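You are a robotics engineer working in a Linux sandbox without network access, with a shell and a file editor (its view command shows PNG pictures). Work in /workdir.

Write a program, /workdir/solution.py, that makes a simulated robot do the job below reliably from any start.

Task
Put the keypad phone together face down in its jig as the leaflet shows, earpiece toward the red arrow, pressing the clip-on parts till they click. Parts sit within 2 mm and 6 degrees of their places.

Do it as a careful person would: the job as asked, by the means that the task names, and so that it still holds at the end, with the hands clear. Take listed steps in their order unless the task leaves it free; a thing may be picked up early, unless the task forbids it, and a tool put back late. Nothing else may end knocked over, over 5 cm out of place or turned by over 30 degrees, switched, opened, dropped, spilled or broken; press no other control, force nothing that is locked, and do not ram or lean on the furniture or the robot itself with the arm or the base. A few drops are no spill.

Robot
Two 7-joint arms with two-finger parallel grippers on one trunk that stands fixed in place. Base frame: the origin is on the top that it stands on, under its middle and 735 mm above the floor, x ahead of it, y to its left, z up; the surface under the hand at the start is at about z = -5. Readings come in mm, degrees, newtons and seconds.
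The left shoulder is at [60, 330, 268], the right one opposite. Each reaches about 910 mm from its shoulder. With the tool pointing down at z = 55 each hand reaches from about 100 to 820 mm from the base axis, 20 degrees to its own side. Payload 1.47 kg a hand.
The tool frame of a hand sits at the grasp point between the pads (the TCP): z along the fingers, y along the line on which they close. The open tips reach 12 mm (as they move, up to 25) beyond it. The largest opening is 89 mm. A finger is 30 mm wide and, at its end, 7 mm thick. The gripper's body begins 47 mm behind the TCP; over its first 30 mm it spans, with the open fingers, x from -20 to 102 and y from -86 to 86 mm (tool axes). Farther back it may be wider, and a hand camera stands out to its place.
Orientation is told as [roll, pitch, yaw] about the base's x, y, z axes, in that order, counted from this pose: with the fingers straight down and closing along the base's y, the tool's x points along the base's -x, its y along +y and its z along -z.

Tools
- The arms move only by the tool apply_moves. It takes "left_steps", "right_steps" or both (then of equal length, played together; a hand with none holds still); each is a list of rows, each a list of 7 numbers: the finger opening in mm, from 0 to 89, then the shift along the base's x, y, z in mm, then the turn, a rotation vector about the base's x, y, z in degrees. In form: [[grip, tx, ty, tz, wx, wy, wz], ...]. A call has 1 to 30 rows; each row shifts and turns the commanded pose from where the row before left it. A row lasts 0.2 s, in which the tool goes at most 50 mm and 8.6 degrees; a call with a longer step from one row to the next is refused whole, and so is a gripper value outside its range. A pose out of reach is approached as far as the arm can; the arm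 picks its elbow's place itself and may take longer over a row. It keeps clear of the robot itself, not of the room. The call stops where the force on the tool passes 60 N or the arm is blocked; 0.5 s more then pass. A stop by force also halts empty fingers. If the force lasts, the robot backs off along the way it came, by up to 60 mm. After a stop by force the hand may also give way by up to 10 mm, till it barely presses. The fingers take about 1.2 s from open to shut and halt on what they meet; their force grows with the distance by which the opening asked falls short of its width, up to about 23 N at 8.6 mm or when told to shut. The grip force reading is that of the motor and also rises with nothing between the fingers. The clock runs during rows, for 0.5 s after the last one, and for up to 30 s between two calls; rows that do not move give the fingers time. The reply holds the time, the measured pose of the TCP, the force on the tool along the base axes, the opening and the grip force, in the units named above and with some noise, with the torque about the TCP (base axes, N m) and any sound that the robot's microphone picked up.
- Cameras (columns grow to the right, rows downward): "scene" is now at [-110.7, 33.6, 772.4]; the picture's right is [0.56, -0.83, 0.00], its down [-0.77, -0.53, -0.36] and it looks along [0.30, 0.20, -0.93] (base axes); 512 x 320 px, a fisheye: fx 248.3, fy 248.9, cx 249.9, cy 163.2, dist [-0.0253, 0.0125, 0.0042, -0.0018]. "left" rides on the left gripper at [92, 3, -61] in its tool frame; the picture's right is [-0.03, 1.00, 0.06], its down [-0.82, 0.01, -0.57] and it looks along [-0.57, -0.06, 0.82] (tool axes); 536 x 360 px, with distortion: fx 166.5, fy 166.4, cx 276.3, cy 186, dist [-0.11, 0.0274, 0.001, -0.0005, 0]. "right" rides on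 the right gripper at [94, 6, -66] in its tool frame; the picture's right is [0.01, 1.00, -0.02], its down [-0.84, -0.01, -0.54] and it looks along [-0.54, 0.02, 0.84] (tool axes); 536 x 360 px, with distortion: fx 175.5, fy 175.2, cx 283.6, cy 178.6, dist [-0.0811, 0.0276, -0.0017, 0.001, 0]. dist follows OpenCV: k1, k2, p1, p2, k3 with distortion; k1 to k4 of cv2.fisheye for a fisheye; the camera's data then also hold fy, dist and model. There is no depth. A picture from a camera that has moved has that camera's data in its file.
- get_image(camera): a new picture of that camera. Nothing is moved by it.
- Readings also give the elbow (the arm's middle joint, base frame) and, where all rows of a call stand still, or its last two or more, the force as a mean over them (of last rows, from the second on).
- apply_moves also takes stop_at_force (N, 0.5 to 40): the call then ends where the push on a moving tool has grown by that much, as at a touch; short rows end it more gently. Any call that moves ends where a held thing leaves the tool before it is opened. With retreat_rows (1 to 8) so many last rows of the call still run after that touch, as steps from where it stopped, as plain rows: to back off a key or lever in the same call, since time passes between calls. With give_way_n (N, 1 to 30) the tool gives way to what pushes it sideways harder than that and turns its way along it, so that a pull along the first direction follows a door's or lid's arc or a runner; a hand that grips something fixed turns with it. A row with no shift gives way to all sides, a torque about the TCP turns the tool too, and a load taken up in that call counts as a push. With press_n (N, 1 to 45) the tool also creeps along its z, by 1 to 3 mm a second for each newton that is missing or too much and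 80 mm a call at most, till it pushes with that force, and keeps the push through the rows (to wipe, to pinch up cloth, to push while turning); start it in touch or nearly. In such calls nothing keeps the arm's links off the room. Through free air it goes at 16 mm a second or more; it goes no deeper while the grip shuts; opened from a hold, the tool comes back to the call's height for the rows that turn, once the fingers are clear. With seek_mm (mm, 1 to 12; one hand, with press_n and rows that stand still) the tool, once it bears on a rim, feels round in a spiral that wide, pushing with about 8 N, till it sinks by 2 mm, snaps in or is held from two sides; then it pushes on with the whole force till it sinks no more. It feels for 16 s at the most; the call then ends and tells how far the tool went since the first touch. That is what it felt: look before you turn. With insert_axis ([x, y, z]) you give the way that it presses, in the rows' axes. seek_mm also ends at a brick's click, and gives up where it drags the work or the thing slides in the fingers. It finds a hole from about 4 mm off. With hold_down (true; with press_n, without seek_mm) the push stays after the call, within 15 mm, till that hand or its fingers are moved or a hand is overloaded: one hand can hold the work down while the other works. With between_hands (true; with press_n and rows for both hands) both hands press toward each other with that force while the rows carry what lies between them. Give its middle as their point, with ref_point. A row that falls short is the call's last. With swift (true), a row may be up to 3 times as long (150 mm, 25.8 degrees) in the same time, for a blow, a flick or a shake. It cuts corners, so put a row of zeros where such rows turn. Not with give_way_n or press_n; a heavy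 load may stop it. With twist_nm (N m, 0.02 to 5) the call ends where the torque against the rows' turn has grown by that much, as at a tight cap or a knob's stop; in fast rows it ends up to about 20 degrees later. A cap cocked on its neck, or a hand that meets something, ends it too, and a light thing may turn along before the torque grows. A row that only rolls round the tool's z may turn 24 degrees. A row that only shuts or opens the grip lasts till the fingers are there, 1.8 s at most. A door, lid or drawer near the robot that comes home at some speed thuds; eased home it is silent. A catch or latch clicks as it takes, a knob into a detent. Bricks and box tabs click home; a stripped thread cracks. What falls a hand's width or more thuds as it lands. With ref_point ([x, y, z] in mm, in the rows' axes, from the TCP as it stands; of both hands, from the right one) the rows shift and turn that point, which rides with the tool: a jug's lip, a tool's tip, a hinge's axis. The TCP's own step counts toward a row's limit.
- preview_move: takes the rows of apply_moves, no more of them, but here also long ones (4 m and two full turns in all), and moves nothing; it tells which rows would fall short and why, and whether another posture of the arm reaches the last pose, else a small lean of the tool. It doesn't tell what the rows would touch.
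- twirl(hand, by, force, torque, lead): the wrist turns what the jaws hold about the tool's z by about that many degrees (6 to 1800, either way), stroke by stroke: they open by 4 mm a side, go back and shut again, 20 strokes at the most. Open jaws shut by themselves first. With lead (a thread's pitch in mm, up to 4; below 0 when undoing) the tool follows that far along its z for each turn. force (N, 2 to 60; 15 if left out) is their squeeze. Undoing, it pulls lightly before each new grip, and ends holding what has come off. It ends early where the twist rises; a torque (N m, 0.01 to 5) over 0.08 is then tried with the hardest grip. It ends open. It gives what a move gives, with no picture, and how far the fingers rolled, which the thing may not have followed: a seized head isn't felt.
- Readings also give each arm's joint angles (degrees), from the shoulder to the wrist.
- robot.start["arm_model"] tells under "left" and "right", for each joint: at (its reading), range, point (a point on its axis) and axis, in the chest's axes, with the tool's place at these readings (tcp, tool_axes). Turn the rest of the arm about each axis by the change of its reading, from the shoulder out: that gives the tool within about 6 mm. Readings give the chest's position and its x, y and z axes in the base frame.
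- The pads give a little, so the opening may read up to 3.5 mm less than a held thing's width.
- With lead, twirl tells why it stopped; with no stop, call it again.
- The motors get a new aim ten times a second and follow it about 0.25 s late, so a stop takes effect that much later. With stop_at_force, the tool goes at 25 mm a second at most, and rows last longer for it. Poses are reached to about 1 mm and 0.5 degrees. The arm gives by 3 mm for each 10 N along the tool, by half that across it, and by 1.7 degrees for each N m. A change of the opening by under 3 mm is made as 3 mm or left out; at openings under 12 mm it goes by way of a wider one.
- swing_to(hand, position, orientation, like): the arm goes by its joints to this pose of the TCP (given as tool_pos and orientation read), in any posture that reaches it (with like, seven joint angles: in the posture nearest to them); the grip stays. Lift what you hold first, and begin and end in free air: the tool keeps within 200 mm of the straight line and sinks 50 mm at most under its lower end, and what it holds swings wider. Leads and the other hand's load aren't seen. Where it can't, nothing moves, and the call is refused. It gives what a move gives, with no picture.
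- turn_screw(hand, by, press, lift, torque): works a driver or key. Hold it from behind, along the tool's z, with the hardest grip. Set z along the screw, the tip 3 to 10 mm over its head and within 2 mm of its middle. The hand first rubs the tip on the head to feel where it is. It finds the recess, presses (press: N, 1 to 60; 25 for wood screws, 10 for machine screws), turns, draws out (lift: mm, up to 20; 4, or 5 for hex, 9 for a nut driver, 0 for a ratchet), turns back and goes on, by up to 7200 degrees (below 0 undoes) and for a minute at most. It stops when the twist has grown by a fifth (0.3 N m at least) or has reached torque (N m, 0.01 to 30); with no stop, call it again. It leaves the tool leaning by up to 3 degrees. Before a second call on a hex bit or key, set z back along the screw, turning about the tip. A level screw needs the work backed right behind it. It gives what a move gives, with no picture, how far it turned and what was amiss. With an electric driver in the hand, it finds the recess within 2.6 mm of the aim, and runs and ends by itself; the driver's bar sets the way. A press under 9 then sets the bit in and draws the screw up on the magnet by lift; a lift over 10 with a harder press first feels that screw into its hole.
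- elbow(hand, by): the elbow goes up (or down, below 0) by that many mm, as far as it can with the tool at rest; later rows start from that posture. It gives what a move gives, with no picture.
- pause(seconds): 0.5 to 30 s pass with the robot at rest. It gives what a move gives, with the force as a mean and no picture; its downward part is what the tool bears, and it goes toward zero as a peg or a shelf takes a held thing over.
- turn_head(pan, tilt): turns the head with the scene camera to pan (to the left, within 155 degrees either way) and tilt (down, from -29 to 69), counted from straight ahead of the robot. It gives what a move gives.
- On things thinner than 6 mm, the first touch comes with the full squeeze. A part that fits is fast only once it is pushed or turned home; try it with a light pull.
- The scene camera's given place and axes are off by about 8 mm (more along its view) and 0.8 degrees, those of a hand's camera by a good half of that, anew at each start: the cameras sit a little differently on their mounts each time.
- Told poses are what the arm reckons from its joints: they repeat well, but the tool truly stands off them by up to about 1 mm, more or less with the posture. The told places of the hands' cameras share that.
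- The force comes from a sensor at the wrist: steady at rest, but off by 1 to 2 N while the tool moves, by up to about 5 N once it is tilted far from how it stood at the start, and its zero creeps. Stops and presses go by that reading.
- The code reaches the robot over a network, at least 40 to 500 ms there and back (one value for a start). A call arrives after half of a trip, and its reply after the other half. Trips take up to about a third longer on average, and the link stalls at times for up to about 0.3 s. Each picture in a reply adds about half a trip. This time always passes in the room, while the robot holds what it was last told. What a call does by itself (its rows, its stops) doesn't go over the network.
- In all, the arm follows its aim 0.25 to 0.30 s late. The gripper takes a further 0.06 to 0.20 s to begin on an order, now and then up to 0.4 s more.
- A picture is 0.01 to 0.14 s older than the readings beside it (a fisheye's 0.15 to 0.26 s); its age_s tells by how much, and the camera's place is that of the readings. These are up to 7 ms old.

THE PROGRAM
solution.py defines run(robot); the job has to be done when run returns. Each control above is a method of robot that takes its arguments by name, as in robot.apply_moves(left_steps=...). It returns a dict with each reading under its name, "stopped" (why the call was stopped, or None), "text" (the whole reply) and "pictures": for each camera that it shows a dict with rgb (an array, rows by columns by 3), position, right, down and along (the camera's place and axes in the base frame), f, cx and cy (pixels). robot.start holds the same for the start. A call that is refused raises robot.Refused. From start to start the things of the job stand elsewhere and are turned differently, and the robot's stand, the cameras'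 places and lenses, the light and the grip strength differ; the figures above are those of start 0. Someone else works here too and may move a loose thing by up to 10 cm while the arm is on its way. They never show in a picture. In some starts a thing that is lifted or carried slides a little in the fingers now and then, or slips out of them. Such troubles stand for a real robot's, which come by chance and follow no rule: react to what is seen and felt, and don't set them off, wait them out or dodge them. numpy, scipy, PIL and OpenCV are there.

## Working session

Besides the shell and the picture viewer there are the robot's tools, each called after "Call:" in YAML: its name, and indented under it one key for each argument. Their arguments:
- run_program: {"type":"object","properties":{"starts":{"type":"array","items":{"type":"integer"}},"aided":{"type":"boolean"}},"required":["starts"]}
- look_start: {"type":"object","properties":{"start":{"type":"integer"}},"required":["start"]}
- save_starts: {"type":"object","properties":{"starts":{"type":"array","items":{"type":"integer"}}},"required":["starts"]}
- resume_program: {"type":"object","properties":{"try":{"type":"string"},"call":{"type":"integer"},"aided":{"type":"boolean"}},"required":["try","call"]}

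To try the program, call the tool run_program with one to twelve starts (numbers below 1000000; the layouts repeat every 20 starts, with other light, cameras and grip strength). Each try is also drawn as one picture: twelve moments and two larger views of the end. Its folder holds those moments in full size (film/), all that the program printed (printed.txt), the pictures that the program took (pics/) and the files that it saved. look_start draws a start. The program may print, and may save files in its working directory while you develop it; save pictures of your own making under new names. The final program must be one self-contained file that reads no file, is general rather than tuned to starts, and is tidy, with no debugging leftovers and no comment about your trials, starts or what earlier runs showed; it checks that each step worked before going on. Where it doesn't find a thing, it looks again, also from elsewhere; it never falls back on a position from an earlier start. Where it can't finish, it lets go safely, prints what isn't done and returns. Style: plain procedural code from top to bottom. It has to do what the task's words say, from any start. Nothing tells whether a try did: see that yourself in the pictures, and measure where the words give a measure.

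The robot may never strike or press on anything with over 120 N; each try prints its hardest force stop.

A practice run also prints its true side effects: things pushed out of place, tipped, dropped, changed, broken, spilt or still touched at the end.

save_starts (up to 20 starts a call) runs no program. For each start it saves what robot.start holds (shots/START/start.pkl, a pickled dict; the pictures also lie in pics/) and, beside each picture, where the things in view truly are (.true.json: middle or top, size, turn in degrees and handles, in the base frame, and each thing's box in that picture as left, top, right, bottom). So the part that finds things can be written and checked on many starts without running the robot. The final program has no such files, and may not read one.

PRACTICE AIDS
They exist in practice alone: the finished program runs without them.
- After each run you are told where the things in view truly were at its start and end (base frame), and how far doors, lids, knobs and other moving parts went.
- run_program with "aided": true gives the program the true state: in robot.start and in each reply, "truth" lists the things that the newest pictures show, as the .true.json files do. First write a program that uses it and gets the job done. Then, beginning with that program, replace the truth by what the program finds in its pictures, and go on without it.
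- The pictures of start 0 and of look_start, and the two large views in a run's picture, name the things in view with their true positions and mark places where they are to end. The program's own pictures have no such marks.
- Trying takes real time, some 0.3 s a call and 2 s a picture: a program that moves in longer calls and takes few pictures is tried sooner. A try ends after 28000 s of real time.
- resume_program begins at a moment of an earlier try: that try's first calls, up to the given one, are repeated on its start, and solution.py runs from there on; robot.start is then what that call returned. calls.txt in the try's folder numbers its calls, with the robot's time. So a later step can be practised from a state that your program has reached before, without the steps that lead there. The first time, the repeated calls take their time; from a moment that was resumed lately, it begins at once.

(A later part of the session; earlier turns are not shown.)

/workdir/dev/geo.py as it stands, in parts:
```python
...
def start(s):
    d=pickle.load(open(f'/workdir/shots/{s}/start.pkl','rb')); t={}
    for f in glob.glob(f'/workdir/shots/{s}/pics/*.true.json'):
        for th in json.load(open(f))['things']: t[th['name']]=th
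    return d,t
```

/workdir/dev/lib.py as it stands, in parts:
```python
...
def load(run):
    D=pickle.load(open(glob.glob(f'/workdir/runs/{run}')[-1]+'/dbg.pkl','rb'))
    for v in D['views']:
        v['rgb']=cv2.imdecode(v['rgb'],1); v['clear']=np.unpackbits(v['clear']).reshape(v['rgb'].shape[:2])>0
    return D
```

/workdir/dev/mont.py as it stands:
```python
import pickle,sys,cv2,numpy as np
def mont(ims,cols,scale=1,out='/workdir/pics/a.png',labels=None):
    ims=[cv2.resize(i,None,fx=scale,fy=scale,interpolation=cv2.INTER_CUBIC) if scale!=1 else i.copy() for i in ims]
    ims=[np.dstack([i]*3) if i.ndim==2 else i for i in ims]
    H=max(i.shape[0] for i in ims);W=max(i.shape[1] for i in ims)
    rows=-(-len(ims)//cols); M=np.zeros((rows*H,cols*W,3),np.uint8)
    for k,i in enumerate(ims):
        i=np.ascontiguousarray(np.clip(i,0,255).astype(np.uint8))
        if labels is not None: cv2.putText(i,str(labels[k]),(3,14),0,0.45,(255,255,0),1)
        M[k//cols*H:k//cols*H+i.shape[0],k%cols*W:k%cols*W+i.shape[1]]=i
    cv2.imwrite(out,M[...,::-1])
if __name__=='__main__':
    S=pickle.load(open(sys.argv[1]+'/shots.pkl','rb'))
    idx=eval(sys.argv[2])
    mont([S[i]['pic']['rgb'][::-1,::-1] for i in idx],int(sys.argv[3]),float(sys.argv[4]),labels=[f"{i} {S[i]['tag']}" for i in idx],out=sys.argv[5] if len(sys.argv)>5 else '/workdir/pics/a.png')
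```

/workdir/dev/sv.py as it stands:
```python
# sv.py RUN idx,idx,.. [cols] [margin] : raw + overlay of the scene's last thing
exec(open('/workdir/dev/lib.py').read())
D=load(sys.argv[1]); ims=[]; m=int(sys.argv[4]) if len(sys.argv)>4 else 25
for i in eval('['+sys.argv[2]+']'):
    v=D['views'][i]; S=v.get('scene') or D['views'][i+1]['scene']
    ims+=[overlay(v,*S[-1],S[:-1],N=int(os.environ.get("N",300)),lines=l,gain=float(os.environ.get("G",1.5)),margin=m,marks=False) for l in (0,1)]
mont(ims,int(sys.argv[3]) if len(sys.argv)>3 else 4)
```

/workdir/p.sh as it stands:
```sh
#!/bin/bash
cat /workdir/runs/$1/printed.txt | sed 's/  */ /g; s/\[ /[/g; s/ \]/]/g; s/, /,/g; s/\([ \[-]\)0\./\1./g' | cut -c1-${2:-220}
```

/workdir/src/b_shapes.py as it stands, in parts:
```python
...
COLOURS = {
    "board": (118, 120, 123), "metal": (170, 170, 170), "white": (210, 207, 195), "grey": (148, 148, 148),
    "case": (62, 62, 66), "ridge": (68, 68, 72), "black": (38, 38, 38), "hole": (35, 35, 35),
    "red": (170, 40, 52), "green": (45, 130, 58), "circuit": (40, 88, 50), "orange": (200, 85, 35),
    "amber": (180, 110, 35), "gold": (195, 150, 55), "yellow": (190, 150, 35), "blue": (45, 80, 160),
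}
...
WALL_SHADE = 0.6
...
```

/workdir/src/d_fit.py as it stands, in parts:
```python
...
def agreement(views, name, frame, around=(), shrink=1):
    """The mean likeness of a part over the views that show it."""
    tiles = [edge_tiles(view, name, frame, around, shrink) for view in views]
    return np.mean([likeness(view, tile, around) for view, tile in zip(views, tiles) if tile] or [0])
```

```bash
cd /workdir && python3 - <<'E'
import pickle
D=pickle.load(open('runs/024_start42/dbg.pkl','rb'))
for n,name,kw,r in D['log']:
    if n in (584,587,588,590): print(n, r['text'][:1500]); print()
E
```

```text
584 time_s: 1005.1
left_tool_pos: [430.9, -179.9, 68.7]
left_orientation: [0.0, -0.2, 103.1]
left_force: [0.1, -0.2, 0.0]
left_mean force: [0.19, -0.62, 0.19]
left_torque: [0.02, 0.05, -0.02]
left_grip_width: 88.7
left_finger_force: 0.0
left_joint angles: [56.9, 41.2, -3.8, 84.7, 3.0, 54.3, -24.6]
left_elbow: [190.2, 137.0, 454.0]
right_tool_pos: [409.9, -260.4, 329.7]
right_orientation: [0.0, 0.1, -90.0]
right_force: [0.0, 0.2, 0.1]
right_mean force: [0.1, 0.12, 0.1]
right_torque: [-0.04, 0.0, -0.02]
right_grip_width: 0.0
right_finger_force: 21.4
right_joint angles: [-100.1, 42.3, 132.4, 121.4, -29.7, 90.0, -49.1]
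right_elbow: [68.0, -504.9, 509.0]
left joints allow a turn about the tool's z of: [170.0, -220.0]
chest position: [0.0, 0.1, 268.0]
chest axes: [[1.0, 0.0, 0.0], [0.0, 1.0, 0.0], [0.0, 0.0, 1.0]]
head pan, tilt: [-21.0, 47.5]

587 time_s: 1008.0
left_tool_pos: [438.4, -210.6, 57.9]
left_orientation: [0.0, -0.2, 103.1]
left_force: [0.1, -0.1, 0.2]
left_torque: [-0.01, 0.04, -0.03]
left_grip_width: 88.7
left_finger_force: 0.1
left_joint angles: [58.4, 48.5, -5.0, 74.1, 4.3, 57.8, -24.1]
left_elbow: [197.0, 116.2, 423.0]
left hand out of reach, approached as far as the arm can: row 2 (row 2: the arm would meet the other arm; short by 24.0 mm and 0.0 degrees)
right_tool_pos: [409.9, -260.2, 329.7]
right_orientation: [0.0, 0.1, -90.0]
right_force: [0.2, 0.2, 0.1]
right_torque: [-0.03, 0.01, -0.02]
right_grip_width: 0.0
right_finger_force: 20.8
right_joint angles: [-100.1, 42.3, 132.4, 121.4, -29.7, 90.0, -49.1]
right_elbow: [68.0, -504.9, 509.0]
left joints allow a turn about the tool's z of: [50.0, -210.0]
chest position: [0.0, 0.1, 268.0]
chest axes: [[1.0, 0.0, 0.0], [0.0, 1.0, 0.0], [0.0, 0.0, 1.0]]
head pan, tilt: [-21.0, 47.5]

588 time_s: 1008.9
left_tool_pos: [438.0, -210.4, 74.2]
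left_orientation: [-0.1, -0.2, 103.1]
left_force: [-0.6, -0.2, 0.4]
left_torque: [0.0, -0.07, -0.02]
left_grip_width: 88.7
left_finger_force: 0.1
left_joint angles: [58.4, 47.1, -4.9, 73.7, 4.0, 59.5, -23.9]
left_elbow: [195.0, 118.9, 429.0]
left hand out of reach, approached as far as the arm can: row 1 (row 1: the arm would meet the other arm; short by 20.0 mm and 0.0 degrees)
right_tool_pos: [409.9, -260.4, 329.7]
right_orientation: [0.0, 0.1, -90.0]
right_force: [0.1, 0.1, 0.0]
right_torque: [-0.02, 0.01, -0.01]
right_grip_width: 0.0
right_finger_force: 20.9
right_joint angles: [-100.1, 42.3, 132.4, 121.4, -29.7, 90.0, -49.1]
right_elbow: [68.0, -504.9, 509.0]
left joints allow a turn about the tool's z of: [10.0, 0.0]
chest position: [0.0, 0.1, 268.0]
chest axes: [[1.0, 0.0, 0.0], [0.0, 1.0, 0.0], [0.0, 0.0, 1.0]]
head pan, tilt: [-21.0, 47.5]

590 time_s: 1010.8
left_tool_pos: [437.9, -210.8, 74.9]
left_orientation: [-0.1, -0.1, 103.1]
left_force: [-0.1, -0.3, 0.5]
left_torque: [0.04, 0.0, -0.03]
left_grip_width: 88.7
left_finger_force: 0.1
left_joint angles: [58.4, 47.1, -4.9, 73.6, 4.0, 59.6, -23.9]
left_elbow: [195.0, 118.9, 429.0]
left hand out of reach, approached as far as the arm can: row 1 (row 1: the arm would meet the other arm; short by 32.0 mm and 0.0 degrees)
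right_tool_pos: [409.9, -260.4, 329.7]
right_orientation: [0.0, 0.1, -90.0]
right_force: [0.2, 0.1, 0.0]
right_torque: [-0.02, 0.02, -0.01]
right_grip_width: 0.0
right_finger_force: 20.5
right_joint angles: [-100.1, 42.3, 132.5, 121.4, -29.7, 90.0, -49.1]
right_elbow: [68.0, -504.9, 509.0]
left joints allow a turn about the tool's z of: [10.0, 0.0]
chest position: [0.0, 0.1, 268.0]
chest axes: [[1.0, 0.0, 0.0], [0.0, 1.0, 0.0], [0.0, 0.0, 1.0]]
head pan, tilt: [-21.0, 47.5]
```

```bash
cd /workdir && ./p.sh 024_start41 | grep -n -A14 '== battery' | cut -c1-200; ./p.sh 024_start40 | grep -A22 '== earpiece' | cut -c1-200;  python3 - <<'E'
import pickle
for s in (40,41):
    D=pickle.load(open(f'/workdir/runs/024_start{s}/dbg.pkl','rb'))
    for k,t in D['truth'].items(): print(s,k,t['foot_top_z'],t.get('tilt'))
E
```

```text
113:[472 v84] == battery
114-[478 v86] locate battery right .97 [1.4 -.1 .5 .2 .5 .] foot 8.23 
115-[484 v86] grip right 38.0 [.2 -.5 .1] .0
116-[488 v87] sight jig .89 [-.2 .3 .] held [-. -.1 . .2 -.3 -.] [.73 .73] [1. .7 .1 .2 .4 .]
117-[490 v87] dab [. .] [. .3 2.6] .0
118-[492 v87] dab [-.1 -.2] [.3 .3 2.7] .0
119-[494 v87] dab [-.3 -.2] [. .2 2.7] .0
120-[496 v87] dab [-.5 -.2] [-.9 .2 2.9] .0
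121-[498 v87] dab [-.1 -.4] [-.1 -.2 2.7] .0
122-[500 v87] dab [.7 -.2] [1. .1 6.7] .0
123-[502 v87] dab [.5 -.5] [.5 -.2 2.7] .0
124-[504 v87] dab [-.7 -.4] [-1. -.6 6.4] .0
125-[510 v89] locate battery right .81 [-.1 .8 1.6 -.1 .5 .] foot 31.31 jig .82 [. .1 .]
126-[510 v89] sits? [.12 -.84 3.61 -. . -.51]
127-[514 v89] grip right 38.0 [-.3 -.2 .2] .0
[285 v59] == earpiece
[291 v61] near .9 [-1. -.3 .4 -179.2 5.7 .]
[291 v61] locate earpiece right .9 [-1. -.3 .4 -179.2 5.7 .] foot 8.13 
[291 v61] lay out earpiece right cost 14 width 16 depth 6.9 tilt 2
[299 v61] grip right 15.9 [.6 .2 -.1] 1.0
[299 v61] set down earpiece [-161.43 100.] pitch -5 cost 16
[313 v63] near .91 [-.3 .9 .7 179.9 5.6 .]
[313 v63] locate earpiece right .91 [-.3 .9 .7 179.9 5.6 .] foot .44 
[313 v63] lay out earpiece right cost 13 width 16 depth 5.6 tilt 0
[319 v63] grip right 15.9 [.2 -.1 .1] 1.0
[319 v63] set down earpiece [-102.01 100.] pitch -6 cost 15
[333 v65] near .91 [-.4 .4 .7 -179.5 5.1 .]
[333 v65] locate earpiece right .91 [-.4 .4 .7 -179.5 5.1 .] foot .5 
[333 v65] lay out earpiece right cost 12 width 16 depth 5.7 tilt 0
[339 v65] grip right 15.9 [-.1 .5 .1] 1.0
[339 v65] set down earpiece [-222.04 100.] pitch -5 cost 20
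[353 v67] locate earpiece right .91 [-.9 .2 .7 -180. 3.8 .] foot .43 
[359 v67] grip right 15.9 [.2 .1 -.1] 1.0
[365 v68] sight jig .80 [. . -.] held [.1 -.1 -. . . .] [.84 .85] [.2 .6 -.3 -179.9 .1 .]
[367 v68] dab [. .] [.1 -. .8] 6.6
[375 v70] locate earpiece right .9 [-. .4 .7 -180. 2. .] foot 18.48 jig .86 [-. -.1 -.]
[375 v70] sits? [-.23 .17 -. -. -. .1]
[379 v70] pat [-.9 .6 .5]
40 front shell [19.0, 31.0] 0
40 display [20.0, 27.0] 0
40 keypad [19.0, 27.0] 0
40 round menu key [20.0, 27.0] 0
40 green call key [20.0, 27.0] 0
40 red call key [20.0, 27.0] 0
40 earpiece [22.0, 27.0] 0
40 green circuit board [27.0, 31.0] 0
40 camera [29.0, 35.0] 0
40 ringer speaker [29.0, 35.0] 0
40 rear frame [24.0, 38.0] 0
40 small battery [34.0, 40.0] 0
40 orange back cover [12.0, 20.0] 0
40 keypad phone leaflet [-5.0, 260.0] 0
40 phone jig [3.0, 22.0] 0
40 keypad phone parts board [-5.0, 18.0] 0
41 front shell [19.0, 30.0] 0
41 display [19.0, 27.0] 0
41 keypad [19.0, 27.0] 0
41 round menu key [19.0, 27.0] 0
41 green call key [19.0, 27.0] 0
41 red call key [19.0, 27.0] 0
41 earpiece [21.0, 27.0] 0
41 green circuit board [27.0, 30.0] 0
41 camera [29.0, 35.0] 0
41 ringer speaker [29.0, 34.0] 0
41 rear frame [23.0, 37.0] 0
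41 small battery [33.0, 39.0] 0
41 orange back cover [11.0, 19.0] 0
41 keypad phone leaflet [-5.0, 249.0] 0
41 phone jig [3.0, 22.0] 0
41 keypad phone parts board [-5.0, 18.0] 0
```

```bash
cd /workdir && ls shots | head -50 | tr '\n' ' '; python3 - <<'E'
import json,glob,pickle,numpy as np
for s in range(20):
    fs=glob.glob(f'/workdir/shots/{s}/pics/*.true.json')
    if not fs: continue
    T={}
    for f in fs:
        j=json.load(open(f))
        for t in (j if isinstance(j,list) else j.get('things',[])): T[t['name']]=t
    st=pickle.load(open(f'/workdir/shots/{s}/start.pkl','rb'))
    J=T.get('phone jig'); 
    P=np.array([t['centre'] for n,t in T.items() if n not in('phone jig','keypad phone leaflet','keypad phone parts board')])
    print(s,J['centre'],J['yaw'],'x',P[:,0].min(),P[:,0].max(),'y',P[:,1].min(),P[:,1].max(),'R',np.round(st['right_tool_pos']),np.round(st['right_elbow']),'L',np.round(st['left_tool_pos']),np.round(st['left_elbow']))
E
```

```text
0 1 10 11 12 13 14 15 16 17 18 19 2 20 21 22 23 24 25 26 27 28 29 3 30 31 32 33 34 35 36 37 38 39 4 40 41 42 43 44 45 46 47 48 49 5 50 51 52 53 0 [314.0, 25.0, 13.0] -97.0 x 231.0 398.0 y -251.0 308.0 R [383. -82. 284.] [  51. -348.  565.] L [393. 298. 298.] [-14. 424. 540.]
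1 [321.0, -41.0, 12.0] -85.0 x 216.0 437.0 y -329.0 235.0 R [ 407. -222.  255.] [  44. -442.  543.] L [437. 152. 257.] [ 65. 351. 565.]
2 [325.0, 19.0, 9.0] -84.0 x 216.0 443.0 y -272.0 296.0 R [ 464. -158.  279.] [ 127. -420.  544.] L [406. 285. 329.] [ 34. 485. 521.]
3 [342.0, 11.0, 13.0] -96.0 x 270.0 426.0 y -271.0 293.0 R [ 439. -148.  280.] [  76. -371.  562.] L [418. 199. 295.] [ 62. 436. 546.]
4 [315.0, 23.0, 17.0] -87.0 x 223.0 415.0 y -271.0 299.0 R [ 451. -103.  256.] [  85. -314.  564.] L [398. 237. 308.] [ 12. 419. 548.]
5 [300.0, 8.0, 17.0] -88.0 x 212.0 401.0 y -281.0 283.0 R [ 361. -152.  340.] [  34. -423.  550.] L [424. 185. 304.] [ 68. 422. 551.]
6 [321.0, -13.0, 8.0] -85.0 x 218.0 437.0 y -303.0 264.0 R [ 440. -142.  248.] [  81. -359.  564.] L [421. 192. 294.] [ 66. 429. 549.]
7 [288.0, 7.0, 13.0] -92.0 x 215.0 370.0 y -279.0 284.0 R [ 429. -174.  294.] [  65. -397.  558.] L [357. 160. 344.] [ 33. 433. 546.]
8 [287.0, -7.0, 15.0] -92.0 x 215.0 372.0 y -294.0 270.0 R [ 426. -179.  278.] [  64. -402.  557.] L [402. 229. 267.] [ 49. 469. 531.]
9 [340.0, 21.0, 12.0] -93.0 x 272.0 415.0 y -263.0 301.0 R [ 375. -113.  310.] [  42. -380.  561.] L [390. 249. 291.] [ 35. 486. 520.]
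10 [333.0, -42.0, 16.0] -94.0 x 254.0 411.0 y -323.0 238.0 R [ 405. -223.  307.] [  41. -445.  542.] L [371. 125. 301.] [ 24. 374. 560.]
11 [333.0, -16.0, 10.0] -88.0 x 245.0 427.0 y -308.0 259.0 R [ 450. -213.  251.] [ 119. -481.  518.] L [411. 213. 253.] [ 60. 452. 539.]
12 [354.0, -15.0, 14.0] -96.0 x 286.0 434.0 y -297.0 267.0 R [ 412. -211.  287.] [  48. -434.  547.] L [410. 215. 322.] [ 54. 450. 540.]
13 [333.0, -34.0, 8.0] -86.0 x 233.0 441.0 y -328.0 242.0 R [ 364. -143.  313.] [  33. -413.  553.] L [437. 154. 275.] [ 63. 354. 565.]
14 [279.0, 26.0, 13.0] -90.0 x 198.0 370.0 y -263.0 301.0 R [384. -76. 291.] [  50. -342.  565.] L [401. 231. 274.] [  2. 376. 556.]
15 [330.0, -30.0, 12.0] -88.0 x 239.0 430.0 y -318.0 246.0 R [ 358. -158.  351.] [  31. -426.  548.] L [444. 130. 289.] [ 73. 339. 565.]
16 [301.0, 4.0, 8.0] -92.0 x 225.0 380.0 y -282.0 282.0 R [ 484. -123.  277.] [ 102. -309.  562.] L [435. 310. 281.] [ 78. 538. 480.]
17 [333.0, 25.0, 14.0] -95.0 x 254.0 413.0 y -264.0 306.0 R [ 371. -124.  318.] [  38. -392.  558.] L [389. 251. 309.] [ 18. 461. 532.]
18 [366.0, -49.0, 9.0] -92.0 x 293.0 452.0 y -331.0 229.0 R [ 392. -245.  300.] [  28. -466.  531.] L [442. 136. 289.] [ 70. 343. 565.]
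19 [366.0, -21.0, 13.0] -84.0 x 256.0 485.0 y -315.0 256.0 R [ 448. -212.  324.] [ 109. -467.  528.] L [345. 184. 332.] [ 26. 462. 533.]
```

```bash
cd /workdir && ls runs/024_start42 runs/024_start42/film; python3 - <<'E'
import pickle,numpy as np
for s in (40,41,42):
    D=pickle.load(open(f'/workdir/runs/024_start{s}/dbg.pkl','rb'))
    E=np.array([r['right_elbow'] for n,_,_,r in D['log'] if 'right_elbow' in r]); L=np.array([r['left_elbow'] for n,_,_,r in D['log'] if 'left_elbow' in r])
    print(s,E.min(0),E.max(0),L.min(0),L.max(0))
    for n,_,_,r in D['log'][:4]: print(n,r['right_joint angles'],r['right_elbow'],r['left_joint angles'],r['left_elbow'])
E
```

```text
runs/024_start42:
calls.txt
dbg.pkl
film
film.png
pics
printed.txt
solution.py

runs/024_start42/film:
00_0s.png
01_36s.png
02_62s.png
03_104s.png
04_179s.png
05_250s.png
06_316s.png
07_436s.png
08_599s.png
09_786s.png
10_876s.png
11_1019s.png
40 [-107.1 -365.   359. ] [242.  -91.2 566. ] [-41.2 261.9 538.1] [128.  449.9 566.1]
0 [44.4, -13.7, -5.8, 114.4, -1.4, 79.3, -141.1] [51.1, -347.0, 565.0] [70.8, -28.4, -54.2, 126.3, -23.8, 72.8, -152.4] [63.0, 449.9, 540.1]
1 [44.4, -13.7, -5.8, 114.3, -1.4, 79.3, -141.1] [49.9, -347.1, 565.0] [39.3, -32.3, -38.1, 122.4, -19.4, 84.2, -82.4] [-13.9, 432.0, 538.1]
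2 [22.0, -24.2, -8.7, 123.5, -3.6, 80.5, -75.1] [-4.9, -365.0, 556.9] [39.3, -32.3, -38.1, 122.4, -19.4, 84.2, -82.5] [-13.9, 432.0, 538.1]
3 [34.7, -3.1, 14.9, 130.6, 1.0, 52.5, -41.0] [81.0, -299.0, 562.9] [39.3, -32.3, -38.1, 122.4, -19.4, 84.2, -82.5] [-13.9, 432.0, 538.1]
41 [ -43.1 -445.1  476.1] [ 172.1 -139.9  565.1] [-77.  151.9 402.9] [258.1 409.  566.2]
0 [64.4, -30.0, -39.6, 132.4, -19.6, 72.5, -145.1] [42.1, -445.1, 542.0] [49.8, -15.5, -23.1, 121.0, -6.4, 73.4, -150.9] [55.1, 368.2, 563.0]
1 [64.4, -30.0, -39.6, 132.4, -19.6, 72.5, -145.1] [42.1, -445.1, 542.0] [21.3, -26.7, -25.7, 122.8, -11.2, 81.9, -90.3] [-14.9, 383.9, 551.0]
2 [43.6, -26.9, -25.2, 123.2, -11.3, 81.4, -67.4] [10.0, -407.9, 551.0] [21.4, -26.7, -25.6, 122.9, -11.3, 81.9, -90.3] [-14.9, 383.9, 551.0]
3 [55.2, -3.0, -5.3, 130.6, -0.5, 52.3, -39.9] [85.1, -302.9, 563.0] [21.4, -26.7, -25.6, 122.9, -11.3, 81.9, -90.3] [-14.9, 383.9, 551.0]
42 [ -43.  -506.   320.9] [ 303.7 -108.9  565.2] [-74.9 116.2 423. ] [237.  516.  564.9]
0 [41.5, -12.4, -2.7, 118.7, -0.6, 73.8, -141.1] [53.1, -340.0, 564.9] [106.0, -39.7, -68.8, 108.1, -36.6, 88.9, -136.4] [154.1, 482.0, 506.1]
1 [41.5, -12.4, -2.7, 118.6, -0.6, 73.8, -141.1] [53.0, -338.9, 565.1] [58.8, -43.4, -47.9, 121.3, -30.8, 90.8, -70.4] [1.9, 500.1, 505.0]
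2 [19.4, -23.9, -6.3, 123.1, -2.8, 80.6, -75.7] [-5.1, -359.0, 557.1] [58.9, -43.3, -48.0, 121.2, -30.8, 90.8, -70.6] [3.0, 500.0, 504.9]
3 [32.1, -3.1, 17.6, 130.4, 1.1, 52.5, -40.8] [80.1, -298.1, 563.0] [58.9, -43.3, -48.0, 121.2, -30.8, 90.8, -70.6] [3.0, 500.0, 504.9]
```

View /workdir/runs/024_start42/film.png

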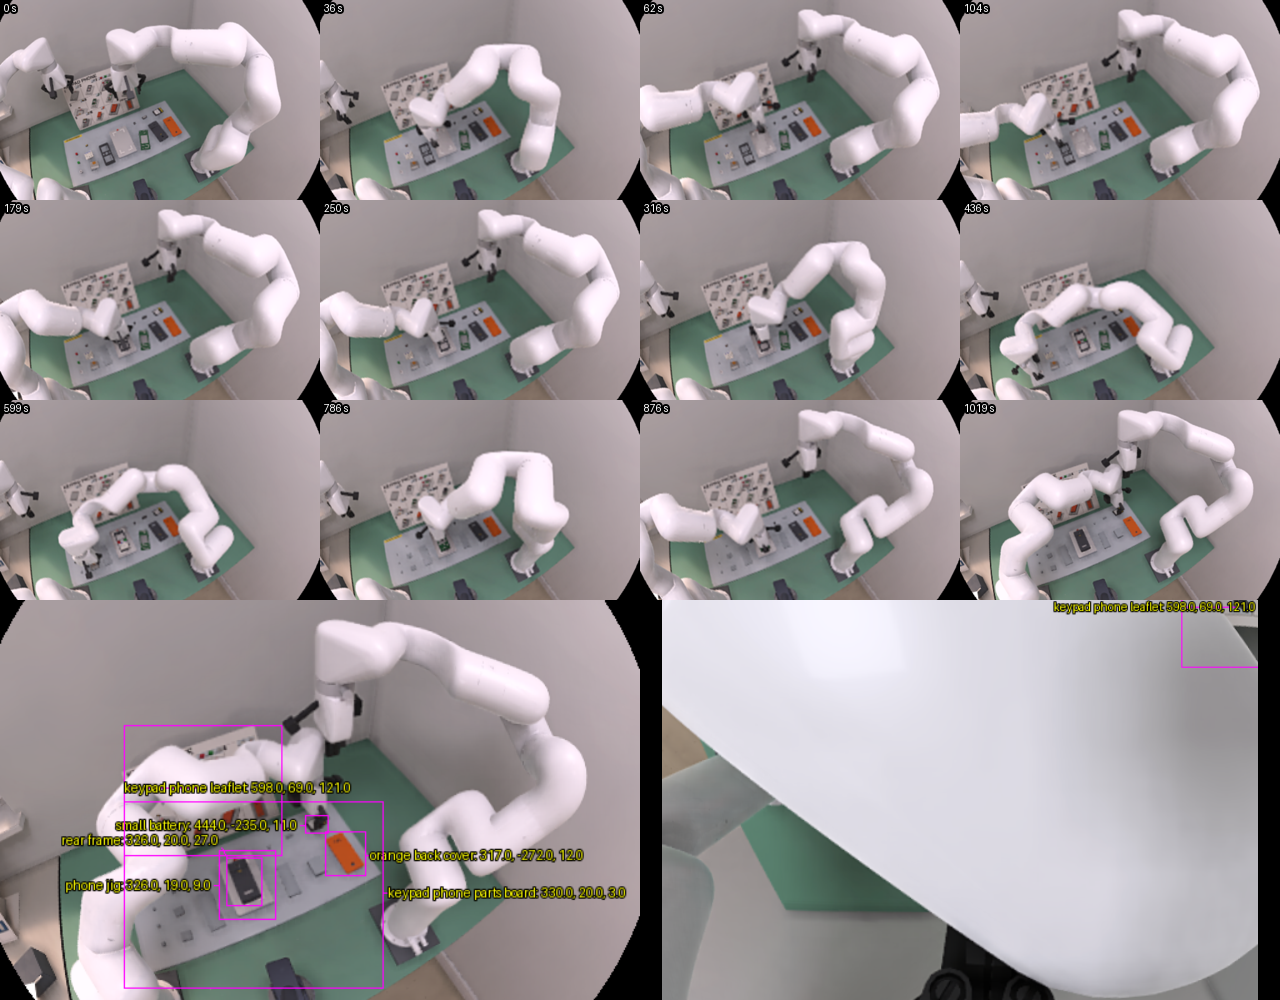

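```bash
cd /workdir && python3 - <<'E'
import json,glob
for s in (18,38):
    T={}
    for f in glob.glob(f'/workdir/shots/{s}/pics/*.true.json'):
        j=json.load(open(f))
        for t in (j if isinstance(j,list) else j.get('things',[])): T[t['name']]=t
    for n in ('phone jig','green circuit board','rear frame','orange back cover','small battery','camera','ringer speaker','keypad phone parts board'):
        print(s,{k:v for k,v in T.get(n,{}).items() if k in('name','centre','yaw','tilt','foot_top_z','size')})
exec(open('/workdir/dev/lib.py').read())
D=load('013_start38'); print([(i,v['tag']) for i,v in enumerate(D['views'])][:14])
mont([D['views'][i]['rgb'] for i in (8,9,10,6)],2)
E
```

```text
18 {'name': 'phone jig', 'centre': [366.0, -49.0, 9.0], 'size': [104.0, 172.0, 19.0], 'yaw': -92.0, 'tilt': 0, 'foot_top_z': [-1.0, 18.0]}
18 {'name': 'green circuit board', 'centre': [322.0, -164.0, 9.0], 'size': [50.0, 120.0, 4.0], 'yaw': -88.0, 'tilt': 0, 'foot_top_z': [7.0, 11.0]}
18 {'name': 'rear frame', 'centre': [329.0, -158.0, 15.0], 'size': [56.0, 126.0, 14.0], 'yaw': 95.0, 'tilt': 11, 'foot_top_z': [-1.0, 31.0]}
18 {'name': 'orange back cover', 'centre': [312.0, -331.0, 12.0], 'size': [56.0, 126.0, 8.0], 'yaw': 88.0, 'tilt': 0, 'foot_top_z': [7.0, 16.0]}
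18 {'name': 'small battery', 'centre': [452.0, -311.0, 10.0], 'size': [38.0, 58.0, 6.0], 'yaw': -175.0, 'tilt': 0, 'foot_top_z': [7.0, 14.0]}
18 {'name': 'camera', 'centre': [443.0, -156.0, 10.0], 'size': [12.0, 12.0, 6.0], 'yaw': -92.0, 'tilt': 0, 'foot_top_z': [7.0, 13.0]}
18 {'name': 'ringer speaker', 'centre': [448.0, -227.0, 10.0], 'size': [30.0, 14.0, 6.0], 'yaw': 59.0, 'tilt': 0, 'foot_top_z': [7.0, 13.0]}
18 {'name': 'keypad phone parts board', 'centre': [371.0, -49.0, 3.0], 'size': [700.0, 300.0, 23.0], 'yaw': -92.0, 'tilt': 0, 'foot_top_z': [-9.0, 14.0]}
38 {'name': 'phone jig', 'centre': [366.0, -49.0, 9.0], 'size': [104.0, 172.0, 19.0], 'yaw': -92.0, 'tilt': 0, 'foot_top_z': [-1.0, 18.0]}
38 {'name': 'green circuit board', 'centre': [322.0, -164.0, 9.0], 'size': [50.0, 120.0, 4.0], 'yaw': -88.0, 'tilt': 0, 'foot_top_z': [7.0, 11.0]}
38 {'name': 'rear frame', 'centre': [330.0, -158.0, 15.0], 'size': [56.0, 126.0, 14.0], 'yaw': 95.0, 'tilt': 11, 'foot_top_z': [-1.0, 31.0]}
38 {'name': 'orange back cover', 'centre': [312.0, -331.0, 12.0], 'size': [56.0, 126.0, 8.0], 'yaw': 88.0, 'tilt': 0, 'foot_top_z': [7.0, 16.0]}
38 {'name': 'small battery', 'centre': [452.0, -311.0, 10.0], 'size': [38.0, 58.0, 6.0], 'yaw': -175.0, 'tilt': 0, 'foot_top_z': [7.0, 14.0]}
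38 {'name': 'camera', 'centre': [443.0, -156.0, 10.0], 'size': [12.0, 12.0, 6.0], 'yaw': -92.0, 'tilt': 0, 'foot_top_z': [7.0, 13.0]}
38 {'name': 'ringer speaker', 'centre': [448.0, -227.0, 10.0], 'size': [30.0, 14.0, 6.0], 'yaw': 59.0, 'tilt': 0, 'foot_top_z': [7.0, 13.0]}
38 {'name': 'keypad phone parts board', 'centre': [371.0, -49.0, 3.0], 'size': [700.0, 300.0, 23.0], 'yaw': -92.0, 'tilt': 0, 'foot_top_z': [-9.0, 14.0]}
[(0, 'cal'), (1, 'cal'), (2, 'cal'), (3, 'cal'), (4, 'cal'), (5, 'cal'), (6, 'cal'), (7, 'cal'), (8, 'out'), (9, 'out'), (10, 'out'), (11, 'cal'), (12, 'cal'), (13, 'cal')]
```

View /workdir/pics/a.png

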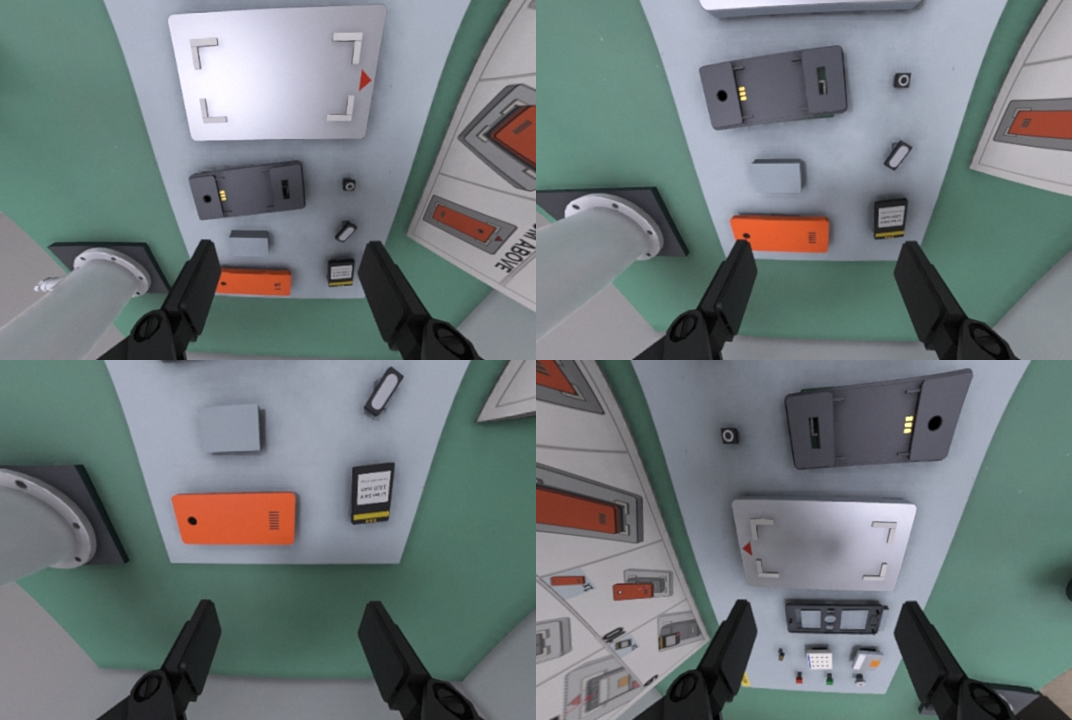

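```bash
cd /workdir && N=420 G=1.5 python3 dev/sv.py 024_start41 63,64,66 4 15
```

```text
(no output)
```

View /workdir/pics/a.png

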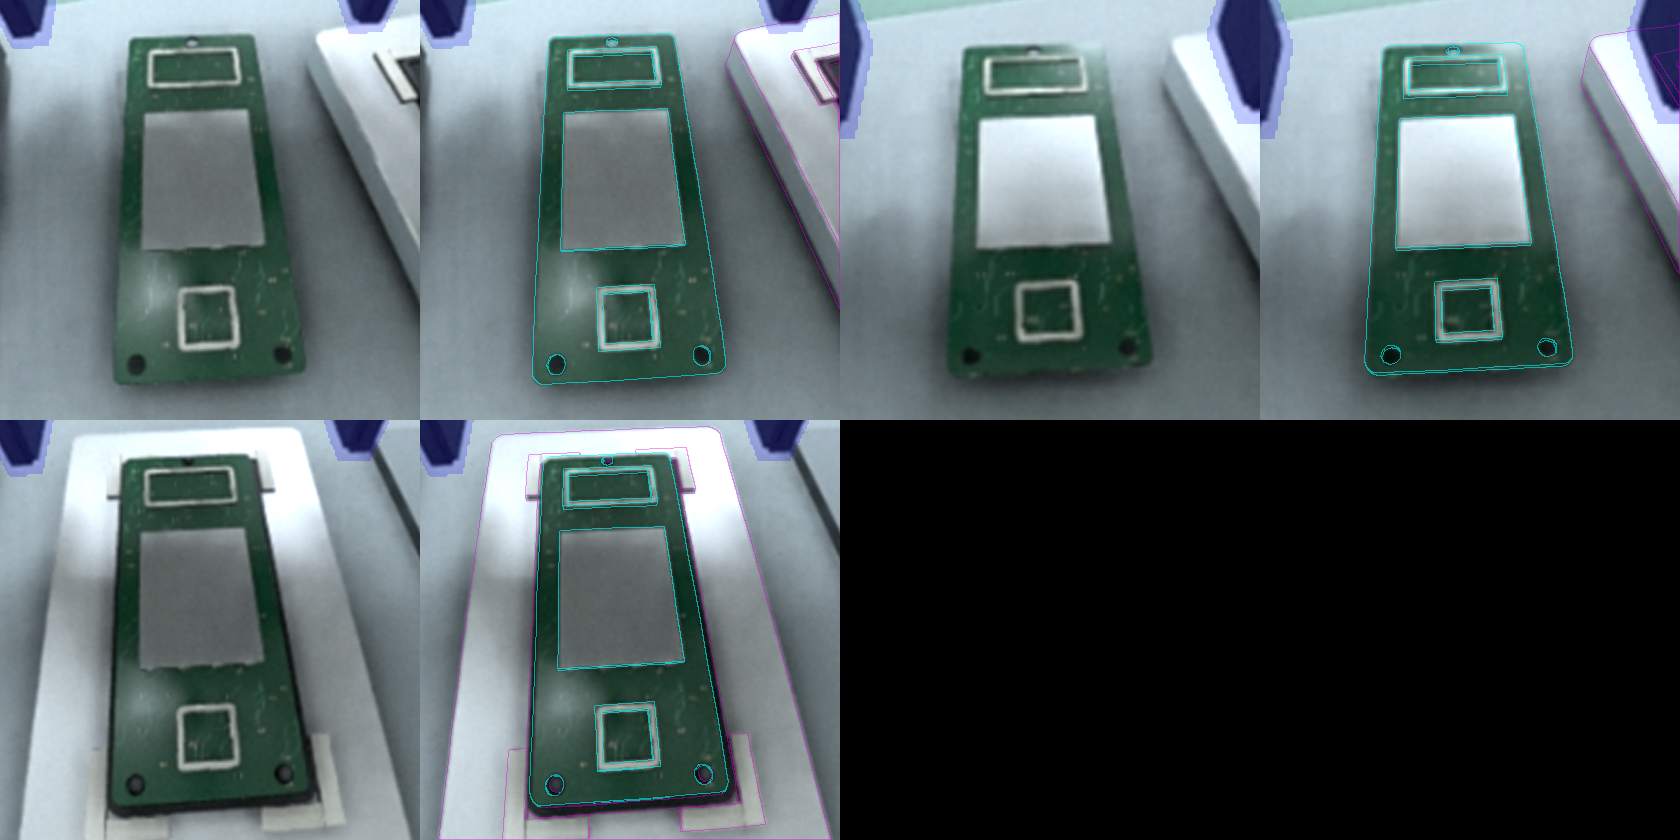

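```bash
cd /workdir && cat > /tmp/t6.py <<'E'
exec(open('/workdir/dev/lib.py').read())
V=[v for r in ('024_start40','024_start41','024_start42') for v in load(r)['views'] if v.get('scene')]
def ev(name):
    out=[]
    for v in V:
        if v['scene'][-1][0]==name: out.append((('s' if 'sight' in v['tag'] else '')+'%.2f'%agreement([v],*v['scene'][-1],v['scene'][:-1])).replace('0.','.'))
    return ' '.join(out)
def setc(p,c):
    global PALETTE,FLAT_PALETTE
    COLOURS[p]=c
    PALETTE, FLAT_PALETTE = (np.array([np.multiply(colour, shade) for colour in 2 * list(COLOURS.values()) for shade in (1, wall, wall)], np.float32) for wall in (WALL_SHADE, 0.85))
for c in [(40,88,50),(45,75,52),(50,70,55),(35,60,42)]: setc('circuit',c); print(c,ev('circuit board'))
for c in [(45,130,58),(55,115,65),(40,100,50),(45,85,52)]: setc('green',c); print(c,ev('green call key'))
for c in [(170,40,52),(150,55,62),(130,40,48)]: setc('red',c); print(c,ev('red call key'))
E
python3 /tmp/t6.py; N=300 G=2 python3 dev/sv.py 024_start41 36,31 4 25
```

```text
(40, 88, 50) .80 s.75 .80 .78 s.77 .80 .75 s.73 .70 .66
(45, 75, 52) .79 s.79 .84 .79 s.81 .85 .76 s.77 .74 .68
(50, 70, 55) .78 s.82 .87 .79 s.84 .88 .76 s.80 .77 .69
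(35, 60, 42) .78 s.72 .77 .78 s.76 .78 .75 s.71 .65 .65
(45, 130, 58) .91 s.40 .88 .89 s.37 .86 .92 s.58 .86 .96 s.68 .89
(55, 115, 65) .92 s.39 .91 .90 s.36 .90 .95 s.57 .89 .97 s.67 .92
(40, 100, 50) .93 s.36 .87 .90 s.31 .80 .96 s.52 .88 .98 s.63 .90
(45, 85, 52) .91 s.32 .87 .88 s.28 .79 .95 s.49 .89 .97 s.58 .91
(170, 40, 52) .87 s.79 .89 .89 s.75 .89 .92 s.84 .91
(150, 55, 62) .88 s.83 .91 .90 s.80 .92 .92 s.88 .94
(130, 40, 48) .89 s.85 .90 .91 s.82 .90 .94 s.90 .92
```

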